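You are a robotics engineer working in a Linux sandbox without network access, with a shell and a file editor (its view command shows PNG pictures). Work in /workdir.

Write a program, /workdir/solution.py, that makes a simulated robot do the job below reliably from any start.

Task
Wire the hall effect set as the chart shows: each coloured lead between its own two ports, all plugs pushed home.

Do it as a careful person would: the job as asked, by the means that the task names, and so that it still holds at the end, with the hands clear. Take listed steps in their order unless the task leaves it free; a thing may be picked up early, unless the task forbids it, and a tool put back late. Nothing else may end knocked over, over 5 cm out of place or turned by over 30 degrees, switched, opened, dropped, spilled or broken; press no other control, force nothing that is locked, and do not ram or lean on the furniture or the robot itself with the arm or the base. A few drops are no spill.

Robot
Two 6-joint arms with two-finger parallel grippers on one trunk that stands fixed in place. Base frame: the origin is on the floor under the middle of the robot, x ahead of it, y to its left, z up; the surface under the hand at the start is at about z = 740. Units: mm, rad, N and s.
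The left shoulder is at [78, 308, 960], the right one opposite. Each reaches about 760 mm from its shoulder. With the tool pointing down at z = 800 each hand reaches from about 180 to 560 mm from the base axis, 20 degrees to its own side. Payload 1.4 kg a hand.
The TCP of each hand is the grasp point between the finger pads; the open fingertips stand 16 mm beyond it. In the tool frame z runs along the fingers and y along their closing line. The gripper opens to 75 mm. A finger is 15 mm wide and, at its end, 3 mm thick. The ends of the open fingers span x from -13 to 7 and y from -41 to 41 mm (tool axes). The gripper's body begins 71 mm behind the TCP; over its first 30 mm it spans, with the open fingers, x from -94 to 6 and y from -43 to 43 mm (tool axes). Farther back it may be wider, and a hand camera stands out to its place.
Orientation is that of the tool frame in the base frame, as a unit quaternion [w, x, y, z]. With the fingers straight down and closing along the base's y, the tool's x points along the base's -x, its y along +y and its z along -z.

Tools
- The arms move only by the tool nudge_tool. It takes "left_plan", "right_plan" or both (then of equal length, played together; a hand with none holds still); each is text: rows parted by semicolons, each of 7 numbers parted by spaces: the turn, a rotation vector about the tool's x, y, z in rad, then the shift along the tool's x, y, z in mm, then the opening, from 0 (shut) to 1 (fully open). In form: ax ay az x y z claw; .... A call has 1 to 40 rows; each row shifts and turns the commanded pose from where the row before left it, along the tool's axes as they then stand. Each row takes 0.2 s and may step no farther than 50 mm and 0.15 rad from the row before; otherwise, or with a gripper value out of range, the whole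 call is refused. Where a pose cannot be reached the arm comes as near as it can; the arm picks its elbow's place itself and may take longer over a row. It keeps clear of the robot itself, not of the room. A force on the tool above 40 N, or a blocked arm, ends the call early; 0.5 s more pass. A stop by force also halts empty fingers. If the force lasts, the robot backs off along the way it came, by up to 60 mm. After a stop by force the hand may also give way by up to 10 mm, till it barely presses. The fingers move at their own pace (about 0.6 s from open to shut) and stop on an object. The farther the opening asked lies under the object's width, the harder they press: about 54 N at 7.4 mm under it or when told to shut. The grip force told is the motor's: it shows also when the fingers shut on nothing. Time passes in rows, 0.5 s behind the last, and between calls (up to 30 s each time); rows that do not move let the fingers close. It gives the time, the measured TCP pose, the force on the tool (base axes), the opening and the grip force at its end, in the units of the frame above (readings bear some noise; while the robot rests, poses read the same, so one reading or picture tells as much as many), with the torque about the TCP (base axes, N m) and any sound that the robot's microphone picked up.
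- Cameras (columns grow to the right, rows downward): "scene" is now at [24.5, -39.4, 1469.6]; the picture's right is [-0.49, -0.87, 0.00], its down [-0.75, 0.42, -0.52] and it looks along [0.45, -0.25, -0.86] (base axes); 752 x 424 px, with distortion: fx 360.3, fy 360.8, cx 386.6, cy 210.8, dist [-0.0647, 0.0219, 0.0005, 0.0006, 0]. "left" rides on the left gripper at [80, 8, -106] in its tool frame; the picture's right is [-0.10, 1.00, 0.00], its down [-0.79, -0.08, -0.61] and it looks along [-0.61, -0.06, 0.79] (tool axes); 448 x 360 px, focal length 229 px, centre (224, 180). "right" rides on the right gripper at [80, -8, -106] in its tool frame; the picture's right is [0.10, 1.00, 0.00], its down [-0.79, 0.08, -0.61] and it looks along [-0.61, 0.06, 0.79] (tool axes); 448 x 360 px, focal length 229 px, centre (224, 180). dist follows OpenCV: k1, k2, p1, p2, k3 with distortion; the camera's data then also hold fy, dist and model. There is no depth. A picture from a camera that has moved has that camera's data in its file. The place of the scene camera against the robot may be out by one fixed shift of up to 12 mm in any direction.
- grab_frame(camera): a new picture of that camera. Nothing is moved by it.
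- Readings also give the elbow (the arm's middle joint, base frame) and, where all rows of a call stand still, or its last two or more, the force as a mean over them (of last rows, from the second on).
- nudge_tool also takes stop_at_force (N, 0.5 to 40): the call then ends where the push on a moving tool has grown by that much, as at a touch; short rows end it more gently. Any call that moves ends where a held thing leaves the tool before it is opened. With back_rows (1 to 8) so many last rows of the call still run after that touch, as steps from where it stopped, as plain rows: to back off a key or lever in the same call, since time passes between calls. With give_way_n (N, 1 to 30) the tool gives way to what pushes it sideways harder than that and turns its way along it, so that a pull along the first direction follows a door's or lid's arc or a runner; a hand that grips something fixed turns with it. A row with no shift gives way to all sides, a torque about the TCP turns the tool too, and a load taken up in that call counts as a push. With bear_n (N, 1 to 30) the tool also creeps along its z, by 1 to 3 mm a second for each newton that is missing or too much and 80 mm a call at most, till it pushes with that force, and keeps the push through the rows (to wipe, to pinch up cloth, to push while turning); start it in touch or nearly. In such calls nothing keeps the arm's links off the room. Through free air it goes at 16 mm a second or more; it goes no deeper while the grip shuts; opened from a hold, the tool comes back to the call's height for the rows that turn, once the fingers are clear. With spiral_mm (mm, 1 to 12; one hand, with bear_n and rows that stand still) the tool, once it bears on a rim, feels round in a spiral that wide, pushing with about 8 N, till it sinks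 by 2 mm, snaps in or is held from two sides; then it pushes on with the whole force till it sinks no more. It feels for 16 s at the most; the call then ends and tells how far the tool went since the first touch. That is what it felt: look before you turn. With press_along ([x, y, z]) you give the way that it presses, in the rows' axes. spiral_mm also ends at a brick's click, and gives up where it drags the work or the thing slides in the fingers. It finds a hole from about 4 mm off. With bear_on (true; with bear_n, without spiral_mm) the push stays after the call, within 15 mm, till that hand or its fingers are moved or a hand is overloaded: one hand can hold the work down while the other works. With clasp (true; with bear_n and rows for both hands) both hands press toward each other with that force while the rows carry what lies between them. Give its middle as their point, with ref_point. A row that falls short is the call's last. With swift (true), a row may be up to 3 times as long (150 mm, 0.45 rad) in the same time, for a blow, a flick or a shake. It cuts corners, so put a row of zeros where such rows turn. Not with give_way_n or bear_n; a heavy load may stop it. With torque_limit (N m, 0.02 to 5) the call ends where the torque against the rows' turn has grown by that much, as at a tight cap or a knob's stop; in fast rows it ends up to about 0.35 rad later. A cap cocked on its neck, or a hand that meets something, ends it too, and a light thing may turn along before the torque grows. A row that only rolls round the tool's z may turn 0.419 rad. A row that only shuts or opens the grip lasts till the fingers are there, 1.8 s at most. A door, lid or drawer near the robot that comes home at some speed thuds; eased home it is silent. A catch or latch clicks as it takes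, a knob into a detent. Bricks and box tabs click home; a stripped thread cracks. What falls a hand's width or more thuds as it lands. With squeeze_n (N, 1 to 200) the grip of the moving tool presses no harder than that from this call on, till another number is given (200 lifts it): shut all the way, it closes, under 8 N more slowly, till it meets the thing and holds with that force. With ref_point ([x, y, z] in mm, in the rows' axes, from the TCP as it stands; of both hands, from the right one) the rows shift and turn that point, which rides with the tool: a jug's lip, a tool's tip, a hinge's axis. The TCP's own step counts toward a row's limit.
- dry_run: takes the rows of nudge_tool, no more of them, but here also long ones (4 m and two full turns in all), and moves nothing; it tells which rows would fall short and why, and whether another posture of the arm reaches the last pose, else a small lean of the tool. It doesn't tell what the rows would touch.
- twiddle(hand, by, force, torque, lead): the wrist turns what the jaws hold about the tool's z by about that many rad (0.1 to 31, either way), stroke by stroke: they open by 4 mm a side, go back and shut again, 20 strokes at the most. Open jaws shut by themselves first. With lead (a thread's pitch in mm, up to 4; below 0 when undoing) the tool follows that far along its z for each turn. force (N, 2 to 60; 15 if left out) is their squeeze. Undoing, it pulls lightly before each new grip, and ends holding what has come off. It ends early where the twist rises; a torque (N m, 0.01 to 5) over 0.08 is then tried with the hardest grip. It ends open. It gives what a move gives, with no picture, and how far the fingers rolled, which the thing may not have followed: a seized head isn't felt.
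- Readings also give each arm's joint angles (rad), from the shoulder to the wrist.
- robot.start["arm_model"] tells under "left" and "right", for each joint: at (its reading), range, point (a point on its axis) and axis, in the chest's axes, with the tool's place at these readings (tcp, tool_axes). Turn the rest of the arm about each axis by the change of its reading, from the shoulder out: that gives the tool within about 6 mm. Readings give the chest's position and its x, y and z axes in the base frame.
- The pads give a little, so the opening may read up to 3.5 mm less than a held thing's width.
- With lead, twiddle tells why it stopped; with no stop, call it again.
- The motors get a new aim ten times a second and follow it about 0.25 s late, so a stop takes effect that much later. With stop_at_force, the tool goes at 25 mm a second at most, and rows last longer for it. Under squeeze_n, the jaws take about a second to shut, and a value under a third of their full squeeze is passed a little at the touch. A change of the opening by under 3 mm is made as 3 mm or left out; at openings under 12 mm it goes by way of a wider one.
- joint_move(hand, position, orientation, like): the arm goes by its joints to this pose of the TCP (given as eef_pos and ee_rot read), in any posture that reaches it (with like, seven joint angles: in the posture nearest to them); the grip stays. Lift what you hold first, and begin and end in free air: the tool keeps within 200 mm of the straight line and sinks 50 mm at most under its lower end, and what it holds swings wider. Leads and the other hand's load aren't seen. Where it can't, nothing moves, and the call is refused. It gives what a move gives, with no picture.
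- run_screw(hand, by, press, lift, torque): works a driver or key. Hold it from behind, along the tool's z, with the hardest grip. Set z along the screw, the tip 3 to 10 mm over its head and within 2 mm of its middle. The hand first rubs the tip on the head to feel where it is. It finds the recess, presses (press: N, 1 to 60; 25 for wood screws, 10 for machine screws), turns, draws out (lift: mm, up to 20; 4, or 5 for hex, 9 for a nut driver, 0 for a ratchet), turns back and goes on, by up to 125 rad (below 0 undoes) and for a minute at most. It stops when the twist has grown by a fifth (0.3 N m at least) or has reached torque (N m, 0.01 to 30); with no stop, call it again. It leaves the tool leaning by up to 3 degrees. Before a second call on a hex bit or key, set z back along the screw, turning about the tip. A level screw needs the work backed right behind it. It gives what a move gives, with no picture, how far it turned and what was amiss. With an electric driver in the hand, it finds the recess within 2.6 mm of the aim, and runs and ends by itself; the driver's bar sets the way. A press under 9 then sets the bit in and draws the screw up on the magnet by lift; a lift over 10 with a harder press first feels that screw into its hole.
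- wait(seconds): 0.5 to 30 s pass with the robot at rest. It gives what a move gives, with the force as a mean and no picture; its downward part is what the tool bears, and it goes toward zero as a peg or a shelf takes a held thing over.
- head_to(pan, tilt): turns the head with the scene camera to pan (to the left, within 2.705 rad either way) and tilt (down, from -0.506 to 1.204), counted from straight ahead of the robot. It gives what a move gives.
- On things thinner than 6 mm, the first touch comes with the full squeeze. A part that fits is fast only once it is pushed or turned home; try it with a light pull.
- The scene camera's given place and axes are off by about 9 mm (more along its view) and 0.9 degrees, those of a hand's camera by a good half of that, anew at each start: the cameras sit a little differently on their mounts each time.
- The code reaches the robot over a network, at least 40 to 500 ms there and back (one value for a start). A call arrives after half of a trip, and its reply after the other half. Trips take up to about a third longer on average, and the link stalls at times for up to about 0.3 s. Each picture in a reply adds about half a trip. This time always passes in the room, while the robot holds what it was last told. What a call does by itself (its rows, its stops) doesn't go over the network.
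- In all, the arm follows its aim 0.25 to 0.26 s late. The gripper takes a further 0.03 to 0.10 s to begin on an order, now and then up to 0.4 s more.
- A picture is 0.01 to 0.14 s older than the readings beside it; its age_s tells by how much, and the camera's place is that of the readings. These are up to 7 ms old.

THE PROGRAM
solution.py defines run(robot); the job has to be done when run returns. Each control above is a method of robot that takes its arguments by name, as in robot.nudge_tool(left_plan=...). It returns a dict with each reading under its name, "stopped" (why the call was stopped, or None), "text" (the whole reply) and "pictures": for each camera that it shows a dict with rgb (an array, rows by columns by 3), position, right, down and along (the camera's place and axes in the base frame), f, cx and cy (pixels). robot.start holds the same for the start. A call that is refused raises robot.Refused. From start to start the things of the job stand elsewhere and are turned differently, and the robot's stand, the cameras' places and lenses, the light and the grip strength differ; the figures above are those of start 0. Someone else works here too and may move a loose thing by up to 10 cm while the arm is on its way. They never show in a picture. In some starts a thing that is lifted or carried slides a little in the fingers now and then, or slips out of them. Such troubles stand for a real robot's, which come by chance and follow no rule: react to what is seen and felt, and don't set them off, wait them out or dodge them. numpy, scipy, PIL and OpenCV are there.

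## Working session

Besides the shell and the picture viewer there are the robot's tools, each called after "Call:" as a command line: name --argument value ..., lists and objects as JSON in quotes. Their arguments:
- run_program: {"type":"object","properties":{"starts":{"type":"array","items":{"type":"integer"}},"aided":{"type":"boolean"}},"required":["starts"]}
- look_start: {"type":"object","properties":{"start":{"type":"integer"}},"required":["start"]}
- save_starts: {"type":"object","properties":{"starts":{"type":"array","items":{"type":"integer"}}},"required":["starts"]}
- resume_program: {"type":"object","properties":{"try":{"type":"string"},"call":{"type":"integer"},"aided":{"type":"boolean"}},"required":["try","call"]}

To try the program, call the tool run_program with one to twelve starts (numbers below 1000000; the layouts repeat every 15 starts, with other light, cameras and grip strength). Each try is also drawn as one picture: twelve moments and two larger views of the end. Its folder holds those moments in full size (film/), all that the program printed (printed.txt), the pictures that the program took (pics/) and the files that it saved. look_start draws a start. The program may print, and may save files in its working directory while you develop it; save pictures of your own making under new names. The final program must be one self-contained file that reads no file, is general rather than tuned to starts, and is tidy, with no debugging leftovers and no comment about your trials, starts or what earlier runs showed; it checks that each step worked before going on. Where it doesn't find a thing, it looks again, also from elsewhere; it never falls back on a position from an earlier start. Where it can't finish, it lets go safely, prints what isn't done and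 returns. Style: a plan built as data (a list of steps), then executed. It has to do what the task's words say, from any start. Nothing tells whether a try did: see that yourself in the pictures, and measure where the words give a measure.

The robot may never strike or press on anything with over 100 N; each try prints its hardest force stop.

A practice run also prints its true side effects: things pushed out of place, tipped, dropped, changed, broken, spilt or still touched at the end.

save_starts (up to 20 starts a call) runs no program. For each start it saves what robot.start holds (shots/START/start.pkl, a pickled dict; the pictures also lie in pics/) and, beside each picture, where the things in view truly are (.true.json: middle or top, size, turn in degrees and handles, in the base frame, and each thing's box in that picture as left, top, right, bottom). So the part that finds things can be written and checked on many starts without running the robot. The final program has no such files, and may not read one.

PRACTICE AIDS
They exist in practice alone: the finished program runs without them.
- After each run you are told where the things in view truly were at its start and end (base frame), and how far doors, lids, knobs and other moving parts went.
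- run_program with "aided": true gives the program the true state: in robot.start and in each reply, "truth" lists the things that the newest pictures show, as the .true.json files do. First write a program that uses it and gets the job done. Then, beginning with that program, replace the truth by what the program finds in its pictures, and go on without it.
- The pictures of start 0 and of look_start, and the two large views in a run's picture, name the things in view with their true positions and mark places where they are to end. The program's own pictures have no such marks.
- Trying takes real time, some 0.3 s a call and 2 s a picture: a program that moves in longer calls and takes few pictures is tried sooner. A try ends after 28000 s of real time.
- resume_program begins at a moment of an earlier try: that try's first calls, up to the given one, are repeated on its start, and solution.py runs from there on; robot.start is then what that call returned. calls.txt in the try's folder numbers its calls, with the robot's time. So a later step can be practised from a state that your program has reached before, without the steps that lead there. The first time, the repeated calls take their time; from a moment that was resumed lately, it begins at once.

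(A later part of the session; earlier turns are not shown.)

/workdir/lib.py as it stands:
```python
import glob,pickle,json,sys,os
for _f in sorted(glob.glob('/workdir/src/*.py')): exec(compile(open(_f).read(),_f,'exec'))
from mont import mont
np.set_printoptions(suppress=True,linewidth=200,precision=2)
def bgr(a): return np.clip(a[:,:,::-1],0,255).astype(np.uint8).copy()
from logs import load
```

```bash
cd /workdir && sed -n 1,45p solution.py; grep -n -i -E "open\(|pickle|json|truth|debug|trial|start [0-9]|earlier|TODO|print\(" solution.py; awk 'length>120' solution.py | wc -l; wc -l solution.py
```

```text
"""Wires the hall effect set: each coloured lead between the two ports that the chart shows for it.

The scene camera finds the boxes, the chart and the loose plugs. Each arm calibrates itself on the sockets with its
own camera. The leads are taken in an order that traps none under the cords of the others, and a far or tangled one is
first lifted clear. Each plug is then taken from the table, brought to its port, felt into the hole and pushed until
it snaps in. In the end the hands' cameras check that all plugs are home. Units are mm, rad and N.
"""

import collections
import contextlib
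import copy
import itertools
import math

import cv2
import numpy as np
from scipy import ndimage
from scipy.optimize import least_squares

# ---------------------------------------------------------------- geometry


def turn(vector):
    """Rotation matrix of a rotation vector."""
    return cv2.Rodrigues(np.asarray(vector, float))[0]


def turn_vector(matrix):
    """Rotation vector of a rotation matrix (turns below half a circle)."""
    skew = np.array([matrix[2, 1] - matrix[1, 2], matrix[0, 2] - matrix[2, 0], matrix[1, 0] - matrix[0, 1]]) / 2
    size = np.linalg.norm(skew)
    return skew * (math.atan2(size, (np.trace(matrix) - 1) / 2) / size if size > 1e-12 else 1.0)


def pose(position, rotation=None):
    result = np.eye(4)
    result[:3, 3] = position
    if rotation is not None:
        result[:3, :3] = rotation
    return result


def inverse(frame):
    return pose(-frame[:3, :3].T @ frame[:3, 3], frame[:3, :3].T)

1007:            print(f"{self.side} arm: {refusal}")
1305:    def cost(colour, earlier):
1306:        *counts, at_haven = sum((covers[colour, other] for other in earlier), np.zeros(len(points[colour])))
1994:            print(f"{colour} lead: {trouble}")
2056:                print(f"The plug in port {PORT_NAMES[port]} stands {gap:.1f} mm short of home.")
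2063:            print("Not done: no lead is wired.")
2066:                print(f"Not done: the {colour} lead is not plugged into port {PORT_NAMES[port]}.")
2094:            print(f"Could not {step.name}: {trouble!r}")
0
2106 solution.py
```

Call:
run_program --starts '[208,209,210,211,212,213,214,215,216,217,218,219]'

```text
start 208: the program ran to its end; ended at 781 s after 498 calls; force stops 0; side effects: none; picture: runs/061_start208/film.png
truly, at the start (base frame, mm): blue lead middle [273.0, 139.0, 742.0]; blue plug middle [345.0, 238.0, 745.0], turned -56.0 degrees; blue plug middle [392.0, 168.0, 745.0], turned -56.0 degrees; red lead middle [379.0, 57.0, 743.0]; red plug middle [471.0, 120.0, 745.0], turned -83.0 degrees; red plug middle [511.0, 38.0, 745.0], turned -79.0 degrees; white lead middle [392.0, 41.0, 743.0]; white plug middle [521.0, 67.0, 745.0], turned -92.0 degrees; white plug middle [490.0, -7.0, 745.0], turned -95.0 degrees; black lead middle [369.0, -70.0, 743.0]; black plug middle [489.0, -93.0, 745.0], turned -121.0 degrees; black plug middle [445.0, -166.0, 745.0], turned -121.0 degrees; yellow lead middle [369.0, -357.0, 743.0]; yellow plug middle [466.0, -284.0, 745.0], turned -68.0 degrees; yellow plug middle [492.0, -364.0, 745.0], turned -76.0 degrees; green lead middle [344.0, -470.0, 743.0]
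truly, at the end (base frame, mm): blue lead middle [439.0, -275.0, 767.0]; blue plug middle [543.0, -355.0, 776.0], turned 90.0 degrees; blue plug middle [543.0, -178.0, 776.0], turned -90.0 degrees; red lead middle [436.0, 46.0, 757.0]; red plug middle [543.0, 135.0, 776.0], turned -90.0 degrees; red plug middle [543.0, -43.0, 776.0], turned -90.0 degrees; white lead middle [436.0, -310.0, 757.0]; white plug middle [543.0, -223.0, 776.0], turned -90.0 degrees; white plug middle [543.0, -400.0, 776.0], turned -90.0 degrees; black lead middle [443.0, -21.0, 758.0]; black plug middle [543.0, 90.0, 776.0], turned -90.0 degrees; black plug middle [543.0, -133.0, 776.0], turned -90.0 degrees; yellow lead middle [443.0, -200.0, 758.0]; yellow plug middle [543.0, -88.0, 776.0], turned -90.0 degrees; yellow plug middle [543.0, -310.0, 776.0], turned -90.0 degrees; green lead middle [438.0, 97.0, 765.0]

start 209: the program ran to its end; ended at 851 s after 501 calls; force stops 1, the hardest at 40 N; side effects: none; picture: runs/061_start209/film.png
truly, at the start (base frame, mm): blue lead middle [259.0, 91.0, 742.0]; blue plug middle [338.0, 184.0, 745.0], turned -61.0 degrees; blue plug middle [380.0, 110.0, 745.0], turned -61.0 degrees; red lead middle [293.0, -35.0, 744.0]; red plug middle [392.0, 35.0, 745.0], turned -75.0 degrees; red plug middle [415.0, -47.0, 745.0], turned -76.0 degrees; white lead middle [351.0, -49.0, 743.0]; white plug middle [468.0, -10.0, 745.0], turned -92.0 degrees; white plug middle [463.0, -95.0, 745.0], turned -92.0 degrees; black lead middle [388.0, -243.0, 743.0]; black plug middle [509.0, -223.0, 745.0], turned -101.0 degrees; black plug middle [492.0, -307.0, 745.0], turned -100.0 degrees; yellow lead middle [308.0,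 -212.0, 743.0]; yellow plug middle [427.0, -180.0, 745.0], turned -94.0 degrees; yellow plug middle [418.0, -264.0, 745.0], turned -99.0 degrees; green lead middle [249.0, -418.0, 742.0]
truly, at the end (base frame, mm): blue lead middle [436.0, -266.0, 757.0]; blue plug middle [543.0, -178.0, 776.0], turned -90.0 degrees; blue plug middle [543.0, -355.0, 776.0], turned -90.0 degrees; red lead middle [436.0, 47.0, 757.0]; red plug middle [543.0, 135.0, 776.0], turned -90.0 degrees; red plug middle [543.0, -43.0, 776.0], turned -90.0 degrees; white lead middle [436.0, -312.0, 758.0]; white plug middle [543.0, -223.0, 776.0], turned -90.0 degrees; white plug middle [543.0, -400.0, 776.0], turned -90.0 degrees; black lead middle [442.0, -22.0, 758.0]; black plug middle [543.0, 90.0, 776.0], turned -90.0 degrees; black plug middle [543.0, -133.0, 776.0], turned -90.0 degrees; yellow lead middle [443.0, -199.0, 758.0]; yellow plug middle [543.0, -88.0, 776.0], turned -90.0 degrees; yellow plug middle [543.0, -310.0, 776.0], turned -90.0 degrees; green lead middle [436.0, 90.0, 758.0]

start 210: the program ran to its end; ended at 1192 s after 714 calls; force stops 0; side effects: none; picture: runs/061_start210/film.png
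truly, at the start (base frame, mm): blue lead middle [335.0, 130.0, 743.0]; blue plug middle [448.0, 176.0, 745.0], turned -88.0 degrees; blue plug middle [450.0, 91.0, 745.0], turned -88.0 degrees; red lead middle [342.0, 29.0, 743.0]; red plug middle [463.0, 48.0, 745.0], turned -101.0 degrees; red plug middle [446.0, -35.0, 745.0], turned -101.0 degrees; white lead middle [318.0, -25.0, 743.0]; white plug middle [436.0, 4.0, 745.0], turned -97.0 degrees; white plug middle [426.0, -81.0, 745.0], turned -97.0 degrees; black lead middle [395.0, -143.0, 743.0]; black plug middle [510.0, -101.0, 745.0], turned -91.0 degrees; black plug middle [509.0, -186.0, 745.0], turned -91.0 degrees; yellow lead middle [289.0, -243.0, 743.0]; yellow plug middle [408.0, -271.0, 745.0], turned -124.0 degrees; yellow plug middle [361.0, -342.0, 746.0], turned -123.0 degrees; green lead middle [376.0, -367.0, 743.0]
truly, at the end (base frame, mm): blue lead middle [483.0, -284.0, 764.0]; blue plug middle [543.0, -178.0, 776.0], turned -90.0 degrees; blue plug middle [543.0, -355.0, 776.0], turned -90.0 degrees; red lead middle [436.0, 48.0, 757.0]; red plug middle [543.0, 135.0, 776.0], turned -90.0 degrees; red plug middle [543.0, -43.0, 776.0], turned -90.0 degrees; white lead middle [461.0, -324.0, 768.0]; white plug middle [543.0, -223.0, 776.0], turned -86.0 degrees; white plug middle [543.0, -400.0, 776.0], turned -90.0 degrees; black lead middle [442.0, -21.0, 759.0]; black plug middle [543.0, 90.0, 776.0], turned -90.0 degrees; black plug middle [543.0, -133.0, 776.0], turned -90.0 degrees; yellow lead middle [444.0, -195.0, 757.0]; yellow plug middle [543.0, -88.0, 776.0], turned -90.0 degrees; yellow plug middle [543.0, -310.0, 776.0], turned -90.0 degrees; green lead middle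 [436.0, 89.0, 758.0]
white lead: the plug did not go into port PROBE as it was held
white lead: the plug did not go into port PROBE as it was held
white lead: the plug did not go into port PROBE as it was held
white lead: the plug did not go into port PROBE as it was held
white lead: the plug did not go into port PROBE as it was held
white lead: the plug did not go into port PROBE as it was held
white lead: the fingers closed to 0.0 mm on the white plug at -131, -100, turned 131
white lead: the white plug at -98, -83, turned -13 lies too close to another cord
white lead: the white plug at -99, -82, turned -13 lies too close to another cord

start 211: the program ran to its end; ended at 2614 s after 1206 calls; force stops 3, the hardest at 40 N; side effects: none; picture: runs/061_start211/film.png
truly, at the start (base frame, mm): blue lead middle [303.0, 270.0, 743.0]; blue plug middle [404.0, 339.0, 745.0], turned -76.0 degrees; blue plug middle [424.0, 256.0, 745.0], turned -76.0 degrees; red lead middle [293.0, 134.0, 743.0]; red plug middle [390.0, 207.0, 745.0], turned -74.0 degrees; red plug middle [414.0, 125.0, 745.0], turned -74.0 degrees; white lead middle [299.0, 14.0, 743.0]; white plug middle [415.0, 51.0, 745.0], turned -93.0 degrees; white plug middle [412.0, -34.0, 745.0], turned -93.0 degrees; black lead middle [253.0, -126.0, 743.0]; black plug middle [370.0, -88.0, 745.0], turned -92.0 degrees; black plug middle [366.0, -173.0, 745.0], turned -92.0 degrees; yellow lead middle [321.0, -278.0, 743.0]; yellow plug middle [438.0, -242.0, 745.0], turned -93.0 degrees; yellow plug middle [433.0, -327.0, 745.0], turned -93.0 degrees; green lead middle [328.0, -394.0, 743.0]
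truly, at the end (base frame, mm): blue lead middle [461.0, -234.0, 794.0]; blue plug middle [493.0, -128.0, 776.0], turned -90.0 degrees; blue plug middle [493.0, -305.0, 776.0], turned -90.0 degrees; red lead middle [387.0, 98.0, 755.0]; red plug middle [493.0, 185.0, 776.0], turned -90.0 degrees; red plug middle [493.0, 8.0, 776.0], turned -90.0 degrees; white lead middle [386.0, -261.0, 757.0]; white plug middle [493.0, -173.0, 776.0], turned -90.0 degrees; white plug middle [493.0, -350.0, 776.0], turned -90.0 degrees; black lead middle [393.0, 29.0, 757.0]; black plug middle [493.0, 140.0, 776.0], turned -90.0 degrees; black plug middle [493.0, -83.0, 776.0], turned -90.0 degrees; yellow lead middle [394.0, -150.0, 757.0]; yellow plug middle [493.0, -38.0, 776.0], turned -90.0 degrees; yellow plug middle [493.0, -260.0, 776.0], turned -90.0 degrees; green lead middle [402.0, 143.0, 769.0]
white lead: the white plug at -97, -167, turned 15 lies too close to another cord
blue lead: the blue plug at -151, 73, turned 66 lies too close to another cord
blue lead: the blue plug at -110, -211, turned -30 lies too close to another cord
blue lead: the blue plug at -110, -211, turned -30 lies too close to another cord
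blue lead: the blue plug at -99, -127, turned 12 lies too close to another cord
blue lead: the blue plug at -113, -87, turned -47 lies too close to another cord
blue lead: the blue plug at -110, -90, turned -42 lies too close to another cord
blue lead: the plug did not go into port 4 as it was held
blue lead: the blue plug at -223, -43, turned 103 lies too close to another cord
green lead: the green plug at -122, 140, turned 63 lies too close to another cord
green lead: the green plug at -121, 143, turned 65 lies too close to another cord
blue lead: the hand is held back by 27 mm
blue lead: the blue plug at -162, -49, turned 29 lies too close to another cord
blue lead: the blue plug at -162, -50, turned 30 lies too close to another cord
blue lead: the fingers closed to 0.0 mm on the blue cord at -190, -92, turned 128
blue lead: the plug did not go into port LO as it was held
blue lead: the blue plug at -141, -291, turned -23 is not there
blue lead: right arm cannot reach [-145.  261.   31.]
blue lead: the blue cord at -182, -182, turned -101 lies too close to another cord
blue lead: the hand is held back by 23 mm
blue lead: the blue plug at -147, -168, turned 57 is not there
blue lead: the fingers closed to 0.0 mm on the blue cord at -185, -138, turned -77
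blue lead: the blue cord at -107, -116, turned -86 is not there

start 212: the program ran to its end; ended at 783 s after 491 calls; force stops 2, the hardest at 40 N; side effects: none; picture: runs/061_start212/film.png
truly, at the start (base frame, mm): blue lead middle [269.0, 215.0, 742.0]; blue plug middle [370.0, 283.0, 745.0], turned -77.0 degrees; blue plug middle [390.0, 200.0, 745.0], turned -77.0 degrees; red lead middle [337.0, 72.0, 743.0]; red plug middle [436.0, 144.0, 745.0], turned -72.0 degrees; red plug middle [459.0, 64.0, 745.0], turned -79.0 degrees; white lead middle [366.0, 59.0, 743.0]; white plug middle [481.0, 103.0, 745.0], turned -90.0 degrees; white plug middle [480.0, 17.0, 745.0], turned -85.0 degrees; black lead middle [385.0, -69.0, 743.0]; black plug middle [494.0, -15.0, 745.0], turned -84.0 degrees; black plug middle [503.0, -99.0, 745.0], turned -84.0 degrees; yellow lead middle [309.0, -154.0, 743.0]; yellow plug middle [431.0, -154.0, 745.0], turned -110.0 degrees; yellow plug middle [402.0, -233.0, 745.0], turned -110.0 degrees; green lead middle [321.0, -292.0, 743.0]
truly, at the end (base frame, mm): blue lead middle [436.0, -163.0, 762.0]; blue plug middle [543.0, -78.0, 776.0], turned -90.0 degrees; blue plug middle [543.0, -255.0, 776.0], turned 90.0 degrees; red lead middle [437.0, 145.0, 756.0]; red plug middle [543.0, 235.0, 776.0], turned -90.0 degrees; red plug middle [543.0, 57.0, 776.0], turned -90.0 degrees; white lead middle [435.0, -211.0, 763.0]; white plug middle [543.0, -123.0, 776.0], turned -90.0 degrees; white plug middle [543.0, -300.0, 776.0], turned -90.0 degrees; black lead middle [443.0, 77.0, 759.0]; black plug middle [543.0, 190.0, 776.0], turned -90.0 degrees; black plug middle [543.0, -33.0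, 776.0], turned -90.0 degrees; yellow lead middle [443.0, -98.0, 758.0]; yellow plug middle [543.0, 12.0, 776.0], turned -90.0 degrees; yellow plug middle [543.0, -210.0, 776.0], turned -90.0 degrees; green lead middle [499.0, 208.0, 765.0]
black lead: the black plug at -65, -1, turned -18 cannot be taken as it lies
black lead: the black plug at -65, -1, turned -18 cannot be taken as it lies

start 213: the program ran to its end; ended at 770 s after 490 calls; force stops 1, the hardest at 40 N; side effects: none; picture: runs/061_start213/film.png
truly, at the start (base frame, mm): blue lead middle [238.0, 185.0, 741.0]; blue plug middle [329.0, 267.0, 745.0], turned -68.0 degrees; blue plug middle [360.0, 189.0, 745.0], turned -68.0 degrees; red lead middle [347.0, 86.0, 743.0]; red plug middle [460.0, 133.0, 745.0], turned -88.0 degrees; red plug middle [463.0, 48.0, 745.0], turned -88.0 degrees; white lead middle [318.0, -42.0, 743.0]; white plug middle [436.0, 4.0, 745.0], turned -85.0 degrees; white plug middle [428.0, -80.0, 745.0], turned -87.0 degrees; black lead middle [357.0, -64.0, 743.0]; black plug middle [478.0, -45.0, 745.0], turned -102.0 degrees; black plug middle [459.0, -129.0, 745.0], turned -98.0 degrees; yellow lead middle [329.0, -241.0, 743.0]; yellow plug middle [440.0, -190.0, 745.0], turned -86.0 degrees; yellow plug middle [447.0, -275.0, 745.0], turned -86.0 degrees; green lead middle [337.0, -288.0, 743.0]
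truly, at the end (base frame, mm): blue lead middle [437.0, -161.0, 769.0]; blue plug middle [543.0, -78.0, 776.0], turned -90.0 degrees; blue plug middle [543.0, -255.0, 776.0], turned 90.0 degrees; red lead middle [437.0, 146.0, 757.0]; red plug middle [543.0, 235.0, 776.0], turned -90.0 degrees; red plug middle [543.0, 57.0, 776.0], turned -90.0 degrees; white lead middle [437.0, -212.0, 757.0]; white plug middle [543.0, -123.0, 776.0], turned -90.0 degrees; white plug middle [543.0, -300.0, 776.0], turned -90.0 degrees; black lead middle [443.0, 80.0, 758.0]; black plug middle [543.0, 190.0, 776.0], turned -90.0 degrees; black plug middle [543.0, -33.0, 776.0], turned -90.0 degrees; yellow lead middle [443.0, -99.0, 757.0]; yellow plug middle [543.0, 12.0, 776.0], turned -90.0 degrees; yellow plug middle [543.0, -210.0, 776.0], turned -90.0 degrees; green lead middle [436.0, 185.0, 771.0]
white lead: the white plug at -112, -151, turned 30 lies too close to another cord

start 214: the program ran to its end; ended at 985 s after 530 calls; force stops 0; side effects: none; picture: runs/061_start214/film.png
truly, at the start (base frame, mm): blue lead middle [286.0, 178.0, 743.0]; blue plug middle [386.0, 239.0, 745.0], turned -79.0 degrees; blue plug middle [413.0, 157.0, 745.0], turned -83.0 degrees; red lead middle [288.0, 158.0, 743.0]; red plug middle [407.0, 188.0, 745.0], turned -96.0 degrees; red plug middle [397.0, 104.0, 745.0], turned -97.0 degrees; white lead middle [302.0, -41.0, 743.0]; white plug middle [379.0, 54.0, 745.0], turned -59.0 degrees; white plug middle [422.0, -20.0, 745.0], turned -59.0 degrees; black lead middle [303.0, -154.0, 743.0]; black plug middle [411.0, -97.0, 745.0], turned -83.0 degrees; black plug middle [422.0, -182.0,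 745.0], turned -84.0 degrees; yellow lead middle [254.0, -212.0, 744.0]; yellow plug middle [376.0, -225.0, 745.0], turned -115.0 degrees; yellow plug middle [338.0, -301.0, 745.0], turned -117.0 degrees; green lead middle [310.0, -406.0, 743.0]
truly, at the end (base frame, mm): blue lead middle [455.0, -250.0, 783.0]; blue plug middle [493.0, -128.0, 776.0], turned -90.0 degrees; blue plug middle [493.0, -305.0, 776.0], turned 91.0 degrees; red lead middle [386.0, 98.0, 758.0]; red plug middle [493.0, 185.0, 776.0], turned -90.0 degrees; red plug middle [493.0, 7.0, 776.0], turned -90.0 degrees; white lead middle [387.0, -262.0, 757.0]; white plug middle [493.0, -173.0, 776.0], turned -90.0 degrees; white plug middle [493.0, -350.0, 776.0], turned -90.0 degrees; black lead middle [393.0, 29.0, 757.0]; black plug middle [493.0, 140.0, 776.0], turned -90.0 degrees; black plug middle [493.0, -83.0, 776.0], turned -90.0 degrees; yellow lead middle [393.0, -148.0, 757.0]; yellow plug middle [493.0, -38.0, 776.0], turned -90.0 degrees; yellow plug middle [493.0, -260.0, 776.0], turned -90.0 degrees; green lead middle [414.0, 158.0, 770.0]
yellow lead: the plug stands in port HI short of home
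green lead: the green plug at -141, -107, turned -54 lies too close to another cord

start 215: the program ran to its end; ended at 1009 s after 618 calls; force stops 2, the hardest at 40 N; side effects: none; picture: runs/061_start215/film.png
truly, at the start (base frame, mm): blue lead middle [289.0, 232.0, 743.0]; blue plug middle [400.0, 283.0, 745.0], turned -86.0 degrees; blue plug middle [406.0, 198.0, 745.0], turned -86.0 degrees; red lead middle [384.0, 87.0, 743.0]; red plug middle [494.0, 139.0, 745.0], turned -85.0 degrees; red plug middle [501.0, 54.0, 745.0], turned -85.0 degrees; white lead middle [329.0, -9.0, 743.0]; white plug middle [447.0, 21.0, 745.0], turned -96.0 degrees; white plug middle [438.0, -63.0, 745.0], turned -96.0 degrees; black lead middle [368.0, -184.0, 743.0]; black plug middle [487.0, -153.0, 745.0], turned -96.0 degrees; black plug middle [478.0, -239.0, 745.0], turned -96.0 degrees; yellow lead middle [283.0, -214.0, 743.0]; yellow plug middle [404.0, -196.0, 745.0], turned -102.0 degrees; yellow plug middle [386.0, -279.0, 745.0], turned -102.0 degrees; green lead middle [331.0, -481.0, 743.0]
truly, at the end (base frame, mm): blue lead middle [436.0, -271.0, 762.0]; blue plug middle [543.0, -178.0, 776.0], turned -90.0 degrees; blue plug middle [543.0, -355.0, 776.0], turned -90.0 degrees; red lead middle [437.0, 48.0, 755.0]; red plug middle [543.0, 135.0, 776.0], turned -90.0 degrees; red plug middle [543.0, -43.0, 776.0], turned -90.0 degrees; white lead middle [438.0, -319.0, 759.0]; white plug middle [543.0, -400.0, 776.0], turned 90.0 degrees; white plug middle [543.0, -223.0, 776.0], turned -90.0 degrees; black lead middle [466.0, -19.0, 765.0]; black plug middle [543.0, -133.0, 776.0], turned -90.0 degrees; black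 plug middle [543.0, 90.0, 776.0], turned -89.0 degrees; yellow lead middle [443.0, -197.0, 759.0]; yellow plug middle [543.0, -88.0, 776.0], turned -90.0 degrees; yellow plug middle [543.0, -310.0, 776.0], turned -90.0 degrees; green lead middle [437.0, 86.0, 757.0]
blue lead: the fingers closed to 0.0 mm on the blue cord at -183, -112, turned 66
blue lead: the blue plug at -162, -44, turned 83 lies too close to another cord
blue lead: the blue plug at -145, -129, turned 29 lies too close to another cord
blue lead: the blue plug at -145, -129, turned 29 lies too close to another cord
green lead: the green plug at -160, 126, turned 50 lies too close to another cord
green lead: the green plug at -161, 125, turned 50 lies too close to another cord
green lead: the plug stands in port GUARD short of home

start 216: the program ran to its end; ended at 1080 s after 562 calls; force stops 0; side effects: none; picture: runs/061_start216/film.png
truly, at the start (base frame, mm): blue lead middle [305.0, 314.0, 741.0]; blue plug middle [425.0, 287.0, 745.0], turned -124.0 degrees; blue plug middle [379.0, 218.0, 745.0], turned -120.0 degrees; red lead middle [329.0, 182.0, 743.0]; red plug middle [451.0, 176.0, 745.0], turned -112.0 degrees; red plug middle [417.0, 98.0, 745.0], turned -113.0 degrees; white lead middle [322.0, 11.0, 743.0]; white plug middle [441.0, 38.0, 745.0], turned -97.0 degrees; white plug middle [430.0, -46.0, 745.0], turned -97.0 degrees; black lead middle [316.0, -164.0, 743.0]; black plug middle [432.0, -124.0, 745.0], turned -91.0 degrees; black plug middle [430.0, -209.0, 745.0], turned -91.0 degrees; yellow lead middle [273.0, -330.0, 743.0]; yellow plug middle [390.0, -293.0, 745.0], turned -93.0 degrees; yellow plug middle [386.0, -378.0, 745.0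], turned -93.0 degrees; green lead middle [363.0, -535.0, 743.0]
truly, at the end (base frame, mm): blue lead middle [399.0, -263.0, 771.0]; blue plug middle [493.0, -355.0, 776.0], turned -90.0 degrees; blue plug middle [493.0, -178.0, 776.0], turned -90.0 degrees; red lead middle [386.0, 47.0, 757.0]; red plug middle [493.0, 135.0, 776.0], turned -90.0 degrees; red plug middle [493.0, -43.0, 776.0], turned -90.0 degrees; white lead middle [386.0, -316.0, 757.0]; white plug middle [493.0, -223.0, 776.0], turned -89.0 degrees; white plug middle [493.0, -400.0, 776.0], turned -90.0 degrees; black lead middle [393.0, -24.0, 757.0]; black plug middle [493.0, 90.0, 776.0], turned -90.0 degrees; black plug middle [493.0, -133.0, 776.0], turned -90.0 degrees; yellow lead middle [394.0, -201.0, 756.0]; yellow plug middle [493.0, -88.0, 776.0], turned -90.0 degrees; yellow plug middle [493.0, -310.0, 776.0], turned -90.0 degrees; green lead middle [415.0, 119.0, 787.0]
green lead: the green plug at -136, 172, turned 63 lies too close to another cord
green lead: the green plug at -134, 175, turned 63 lies too close to another cord
green lead: the green cord at -167, 89, turned 71 lies too close to another cord
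green lead: the green plug at -154, 120, turned 6 lies too close to another cord
green lead: the green plug at -111, 141, turned -7 lies too close to another cord
green lead: the green plug at -111, 141, turned -7 lies too close to another cord

start 217: the program ran to its end; ended at 934 s after 564 calls; force stops 1, the hardest at 40 N; side effects: none; picture: runs/061_start217/film.png
truly, at the start (base frame, mm): blue lead middle [279.0, 204.0, 742.0]; blue plug middle [399.0, 251.0, 745.0], turned -81.0 degrees; blue plug middle [388.0, 168.0, 745.0], turned -89.0 degrees; red lead middle [281.0, 96.0, 743.0]; red plug middle [398.0, 115.0, 745.0], turned -101.0 degrees; red plug middle [389.0, 35.0, 745.0], turned -101.0 degrees; white lead middle [327.0, -113.0, 743.0]; white plug middle [400.0, -14.0, 745.0], turned -58.0 degrees; white plug middle [446.0, -88.0, 745.0], turned -57.0 degrees; black lead middle [316.0, -195.0, 743.0]; black plug middle [430.0, -159.0, 745.0], turned -94.0 degrees; black plug middle [430.0, -235.0, 745.0], turned -90.0 degrees; yellow lead middle [387.0, -378.0, 743.0]; yellow plug middle [461.0, -281.0, 745.0], turned -58.0 degrees; yellow plug middle [507.0, -353.0, 745.0], turned -58.0 degrees; green lead middle [382.0, -553.0, 743.0]
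truly, at the end (base frame, mm): blue lead middle [437.0, -272.0, 759.0]; blue plug middle [543.0, -178.0, 776.0], turned -90.0 degrees; blue plug middle [543.0, -355.0, 776.0], turned -90.0 degrees; red lead middle [437.0, 46.0, 756.0]; red plug middle [543.0, 135.0, 776.0], turned -90.0 degrees; red plug middle [543.0, -43.0, 776.0], turned -90.0 degrees; white lead middle [438.0, -315.0, 763.0]; white plug middle [543.0, -400.0, 776.0], turned -90.0 degrees; white plug middle [543.0, -223.0, 776.0], turned 90.0 degrees; black lead middle [443.0, -20.0, 764.0]; black plug middle [543.0, -132.0, 776.0], turned 90.0 degrees; black plug middle [543.0, 90.0, 776.0], turned 90.0 degrees; yellow lead middle [444.0, -197.0, 759.0]; yellow plug middle [543.0, -88.0, 776.0], turned -90.0 degrees; yellow plug middle [543.0, -310.0, 776.0], turned -90.0 degrees; green lead middle [461.0, 88.0, 771.0]
white lead: the plug did not go into port PROBE as it was held
blue lead: the plug did not go into port 4 as it was held
blue lead: the blue plug at -143, -24, turned 65 lies too close to another cord
green lead: the green plug at -188, 174, turned 105 lies too close to another cord
green lead: the hand is held back by 24 mm
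green lead: the hand is held back by 15 mm
green lead: the plug did not go into port GUARD as it was held

start 218: the program ran to its end; ended at 936 s after 527 calls; force stops 1, the hardest at 40 N; side effects: none; picture: runs/061_start218/film.png
truly, at the start (base frame, mm): blue lead middle [336.0, 244.0, 744.0]; blue plug middle [427.0, 331.0, 745.0], turned -65.0 degrees; blue plug middle [455.0, 248.0, 746.0], turned -64.0 degrees; red lead middle [386.0, 180.0, 743.0]; red plug middle [508.0, 211.0, 745.0], turned -94.0 degrees; red plug middle [492.0, 128.0, 745.0], turned -95.0 degrees; white lead middle [354.0, 108.0, 743.0]; white plug middle [471.0, 74.0, 745.0], turned -125.0 degrees; white plug middle [422.0, 6.0, 745.0], turned -126.0 degrees; black lead middle [379.0, -113.0, 743.0]; black plug middle [492.0, -65.0, 745.0], turned -87.0 degrees; black plug middle [496.0, -150.0, 745.0], turned -87.0 degrees; yellow lead middle [261.0, -199.0, 743.0]; yellow plug middle [372.0, -146.0, 746.0], turned -86.0 degrees; yellow plug middle [378.0, -235.0, 745.0], turned -86.0 degrees; green lead middle [319.0, -302.0, 743.0]
truly, at the end (base frame, mm): blue lead middle [498.0, -234.0, 776.0]; blue plug middle [543.0, -128.0, 776.0], turned -90.0 degrees; blue plug middle [543.0, -305.0, 776.0], turned -90.0 degrees; red lead middle [437.0, 96.0, 756.0]; red plug middle [543.0, 185.0, 776.0], turned -90.0 degrees; red plug middle [543.0, 7.0, 776.0], turned -90.0 degrees; white lead middle [458.0, -254.0, 763.0]; white plug middle [543.0, -350.0, 776.0], turned -90.0 degrees; white plug middle [543.0, -173.0, 776.0], turned -90.0 degrees; black lead middle [445.0, 38.0, 765.0]; black plug middle [543.0, -83.0, 776.0], turned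 -90.0 degrees; black plug middle [543.0, 140.0, 776.0], turned 90.0 degrees; yellow lead middle [517.0, -190.0, 787.0]; yellow plug middle [543.0, -260.0, 776.0], turned -90.0 degrees; yellow plug middle [543.0, -38.0, 776.0], turned 90.0 degrees; green lead middle [489.0, 160.0, 761.0]
yellow lead: the plug stands in port 2 short of home
blue lead: the plug stands in port LO short of home

start 219: the program ran to its end; ended at 735 s after 454 calls; force stops 0; side effects: none; picture: runs/061_start219/film.png
truly, at the start (base frame, mm): blue lead middle [322.0, 158.0, 743.0]; blue plug middle [443.0, 170.0, 745.0], turned -105.0 degrees; blue plug middle [422.0, 88.0, 745.0], turned -105.0 degrees; red lead middle [327.0, 26.0, 743.0]; red plug middle [445.0, 35.0, 745.0], turned -106.0 degrees; red plug middle [427.0, -51.0, 745.0], turned -108.0 degrees; white lead middle [374.0, -60.0, 743.0]; white plug middle [483.0, -8.0, 745.0], turned -90.0 degrees; white plug middle [492.0, -93.0, 745.0], turned -86.0 degrees; black lead middle [307.0, -151.0, 743.0]; black plug middle [428.0, -139.0, 745.0], turned -105.0 degrees; black plug middle [406.0, -222.0, 745.0], turned -105.0 degrees; yellow lead middle [259.0, -248.0, 743.0]; yellow plug middle [362.0, -181.0, 746.0], turned -77.0 degrees; yellow plug middle [380.0, -264.0, 745.0], turned -77.0 degrees; green lead middle [308.0, -372.0, 743.0]
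truly, at the end (base frame, mm): blue lead middle [439.0, -275.0, 762.0]; blue plug middle [543.0, -355.0, 776.0], turned 90.0 degrees; blue plug middle [543.0, -178.0, 776.0], turned -90.0 degrees; red lead middle [436.0, 45.0, 757.0]; red plug middle [543.0, 135.0, 776.0], turned -90.0 degrees; red plug middle [543.0, -43.0, 776.0], turned -90.0 degrees; white lead middle [438.0, -319.0, 765.0]; white plug middle [543.0, -400.0, 776.0], turned 90.0 degrees; white plug middle [543.0, -223.0, 776.0], turned -90.0 degrees; black lead middle [442.0, -20.0, 760.0]; black plug middle [543.0, 90.0, 776.0], turned -90.0 degrees; black plug middle [543.0, -133.0, 776.0], turned -90.0 degrees; yellow lead middle [441.0, -199.0, 771.0]; yellow plug middle [543.0, -88.0, 776.0], turned -90.0 degrees; yellow plug middle [543.0, -310.0, 776.0], turned -90.0 degrees; green lead middle [437.0, 91.0, 758.0]
green lead: the green plug at -110, 234, turned 29 lies too close to another cord
```

```bash
cd /workdir && cmp solution.py keep/final_060.py && echo same && timeout 500 python3 green.py 061; ls runs/061_start210/film | tail -4; ls runs/061_start210/pics | grep png | tail -16 | tr '\n' ' '; cat an32.py
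```

```text
same
08_865s.png
09_936s.png
10_1058s.png
11_1192s.png
651_right.png 675_left.png 678_left.png 682_left.png 685_left.png 688_left.png 706_left.png 709_left.png 713_right.png 716_right.png 734_right.png 737_right.png 741_right.png 744_right.png 762_right.png 765_right.png # force stops: where they happen, with the calls around them
from lib import *
for run in sorted(sum([glob.glob('runs/%s_*'%r) for r in sys.argv[1:]],[])):
    st,LOG=load(run); C=[l for l in LOG if l['kind'] in('call','step')]; step=None
    for k,l in enumerate(C):
        if l['kind']=='step': step=l; continue
        r=l['reply']
        if 'passed its limit' in (r.get('stopped') or ''):
            side='left' if 'left hand' in r['stopped'] else 'right'; p=[c for c in C[:k] if c['kind']=='call'][-1]['reply']
            rows=l['kw'][side+'_plan'].split(';'); closing=all(abs(float(x))<1e-6 for row in rows for x in row.split()[:6])
            print(run[5:],l['call'],step['name'],step['arg'][:44],'CLOSE' if closing else 'move',len(rows),'F',np.round(p[side+'_force']),np.round(r[side+'_force']),'w',p[side+'_grip_width'],r[side+'_grip_width'],'dz',round(r[side+'_eef_pos'][2]-p[side+'_eef_pos'][2],1))
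```

View /workdir/v/a.png

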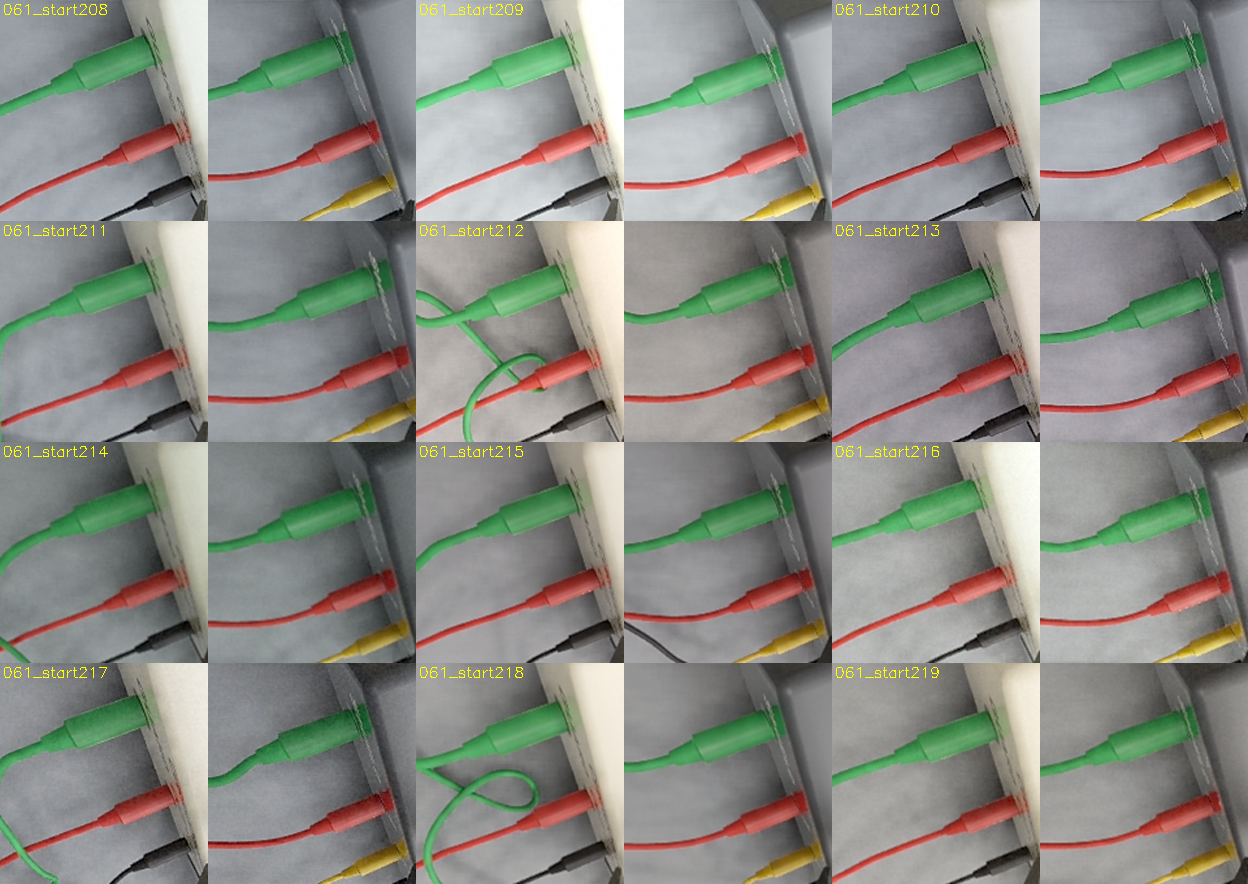

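```bash
cd /workdir && python3 - <<'EOF'
import cv2,glob,numpy as np
ims=[]
for n in (713,716,734,737):
    im=cv2.imread(f'runs/061_start210/pics/{n}_right.png'); ims.append((255*(im/255.)**.7).astype(np.uint8))
top=np.vstack([np.hstack(ims[:2]),np.hstack(ims[2:])])
ends=[cv2.imread(sorted(glob.glob(f'runs/061_start{s}/film/*'))[-1]) for s in (210,211)]
ends=np.vstack([cv2.resize(e,(int(e.shape[1]*360/e.shape[0]),360)) for e in ends])
cv2.imwrite('v/b.png',np.hstack([top,ends]))
EOF
for r in runs/060_start* runs/061_start*; do grep -H -c "Not done\|Could not" $r/printed.txt 2>/dev/null; done | grep -v ":0"; echo checked; grep -l "held back" runs/06[01]_start*/printed.txt; grep -h "held back\|left the fingers" runs/06[01]_start*/printed.txt; grep -l "closed to" runs/06[01]_start*/printed.txt;  grep -l "short of home" runs/06[01]_start*/printed.txt | wc -l; grep -l "did not go into" runs/06[01]_start*/printed.txt | wc -l
```

```text
checked
runs/060_start200/printed.txt
runs/061_start211/printed.txt
runs/061_start217/printed.txt
blue lead: the hand is held back by 41 mm
blue lead: the hand is held back by 27 mm
blue lead: the hand is held back by 23 mm
green lead: the hand is held back by 24 mm
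green lead: the hand is held back by 15 mm
runs/061_start210/printed.txt
runs/061_start211/printed.txt
runs/061_start215/printed.txt
6
5
```

View /workdir/v/b.png

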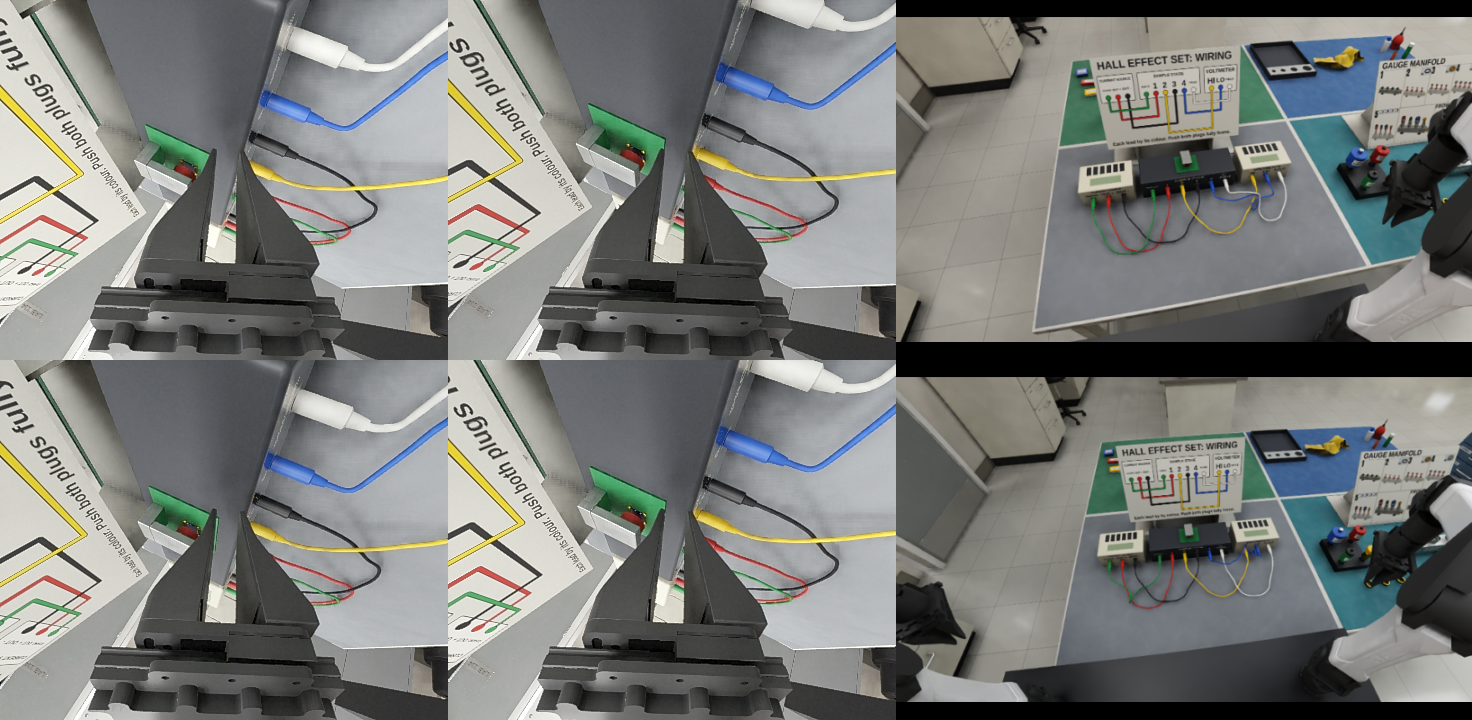

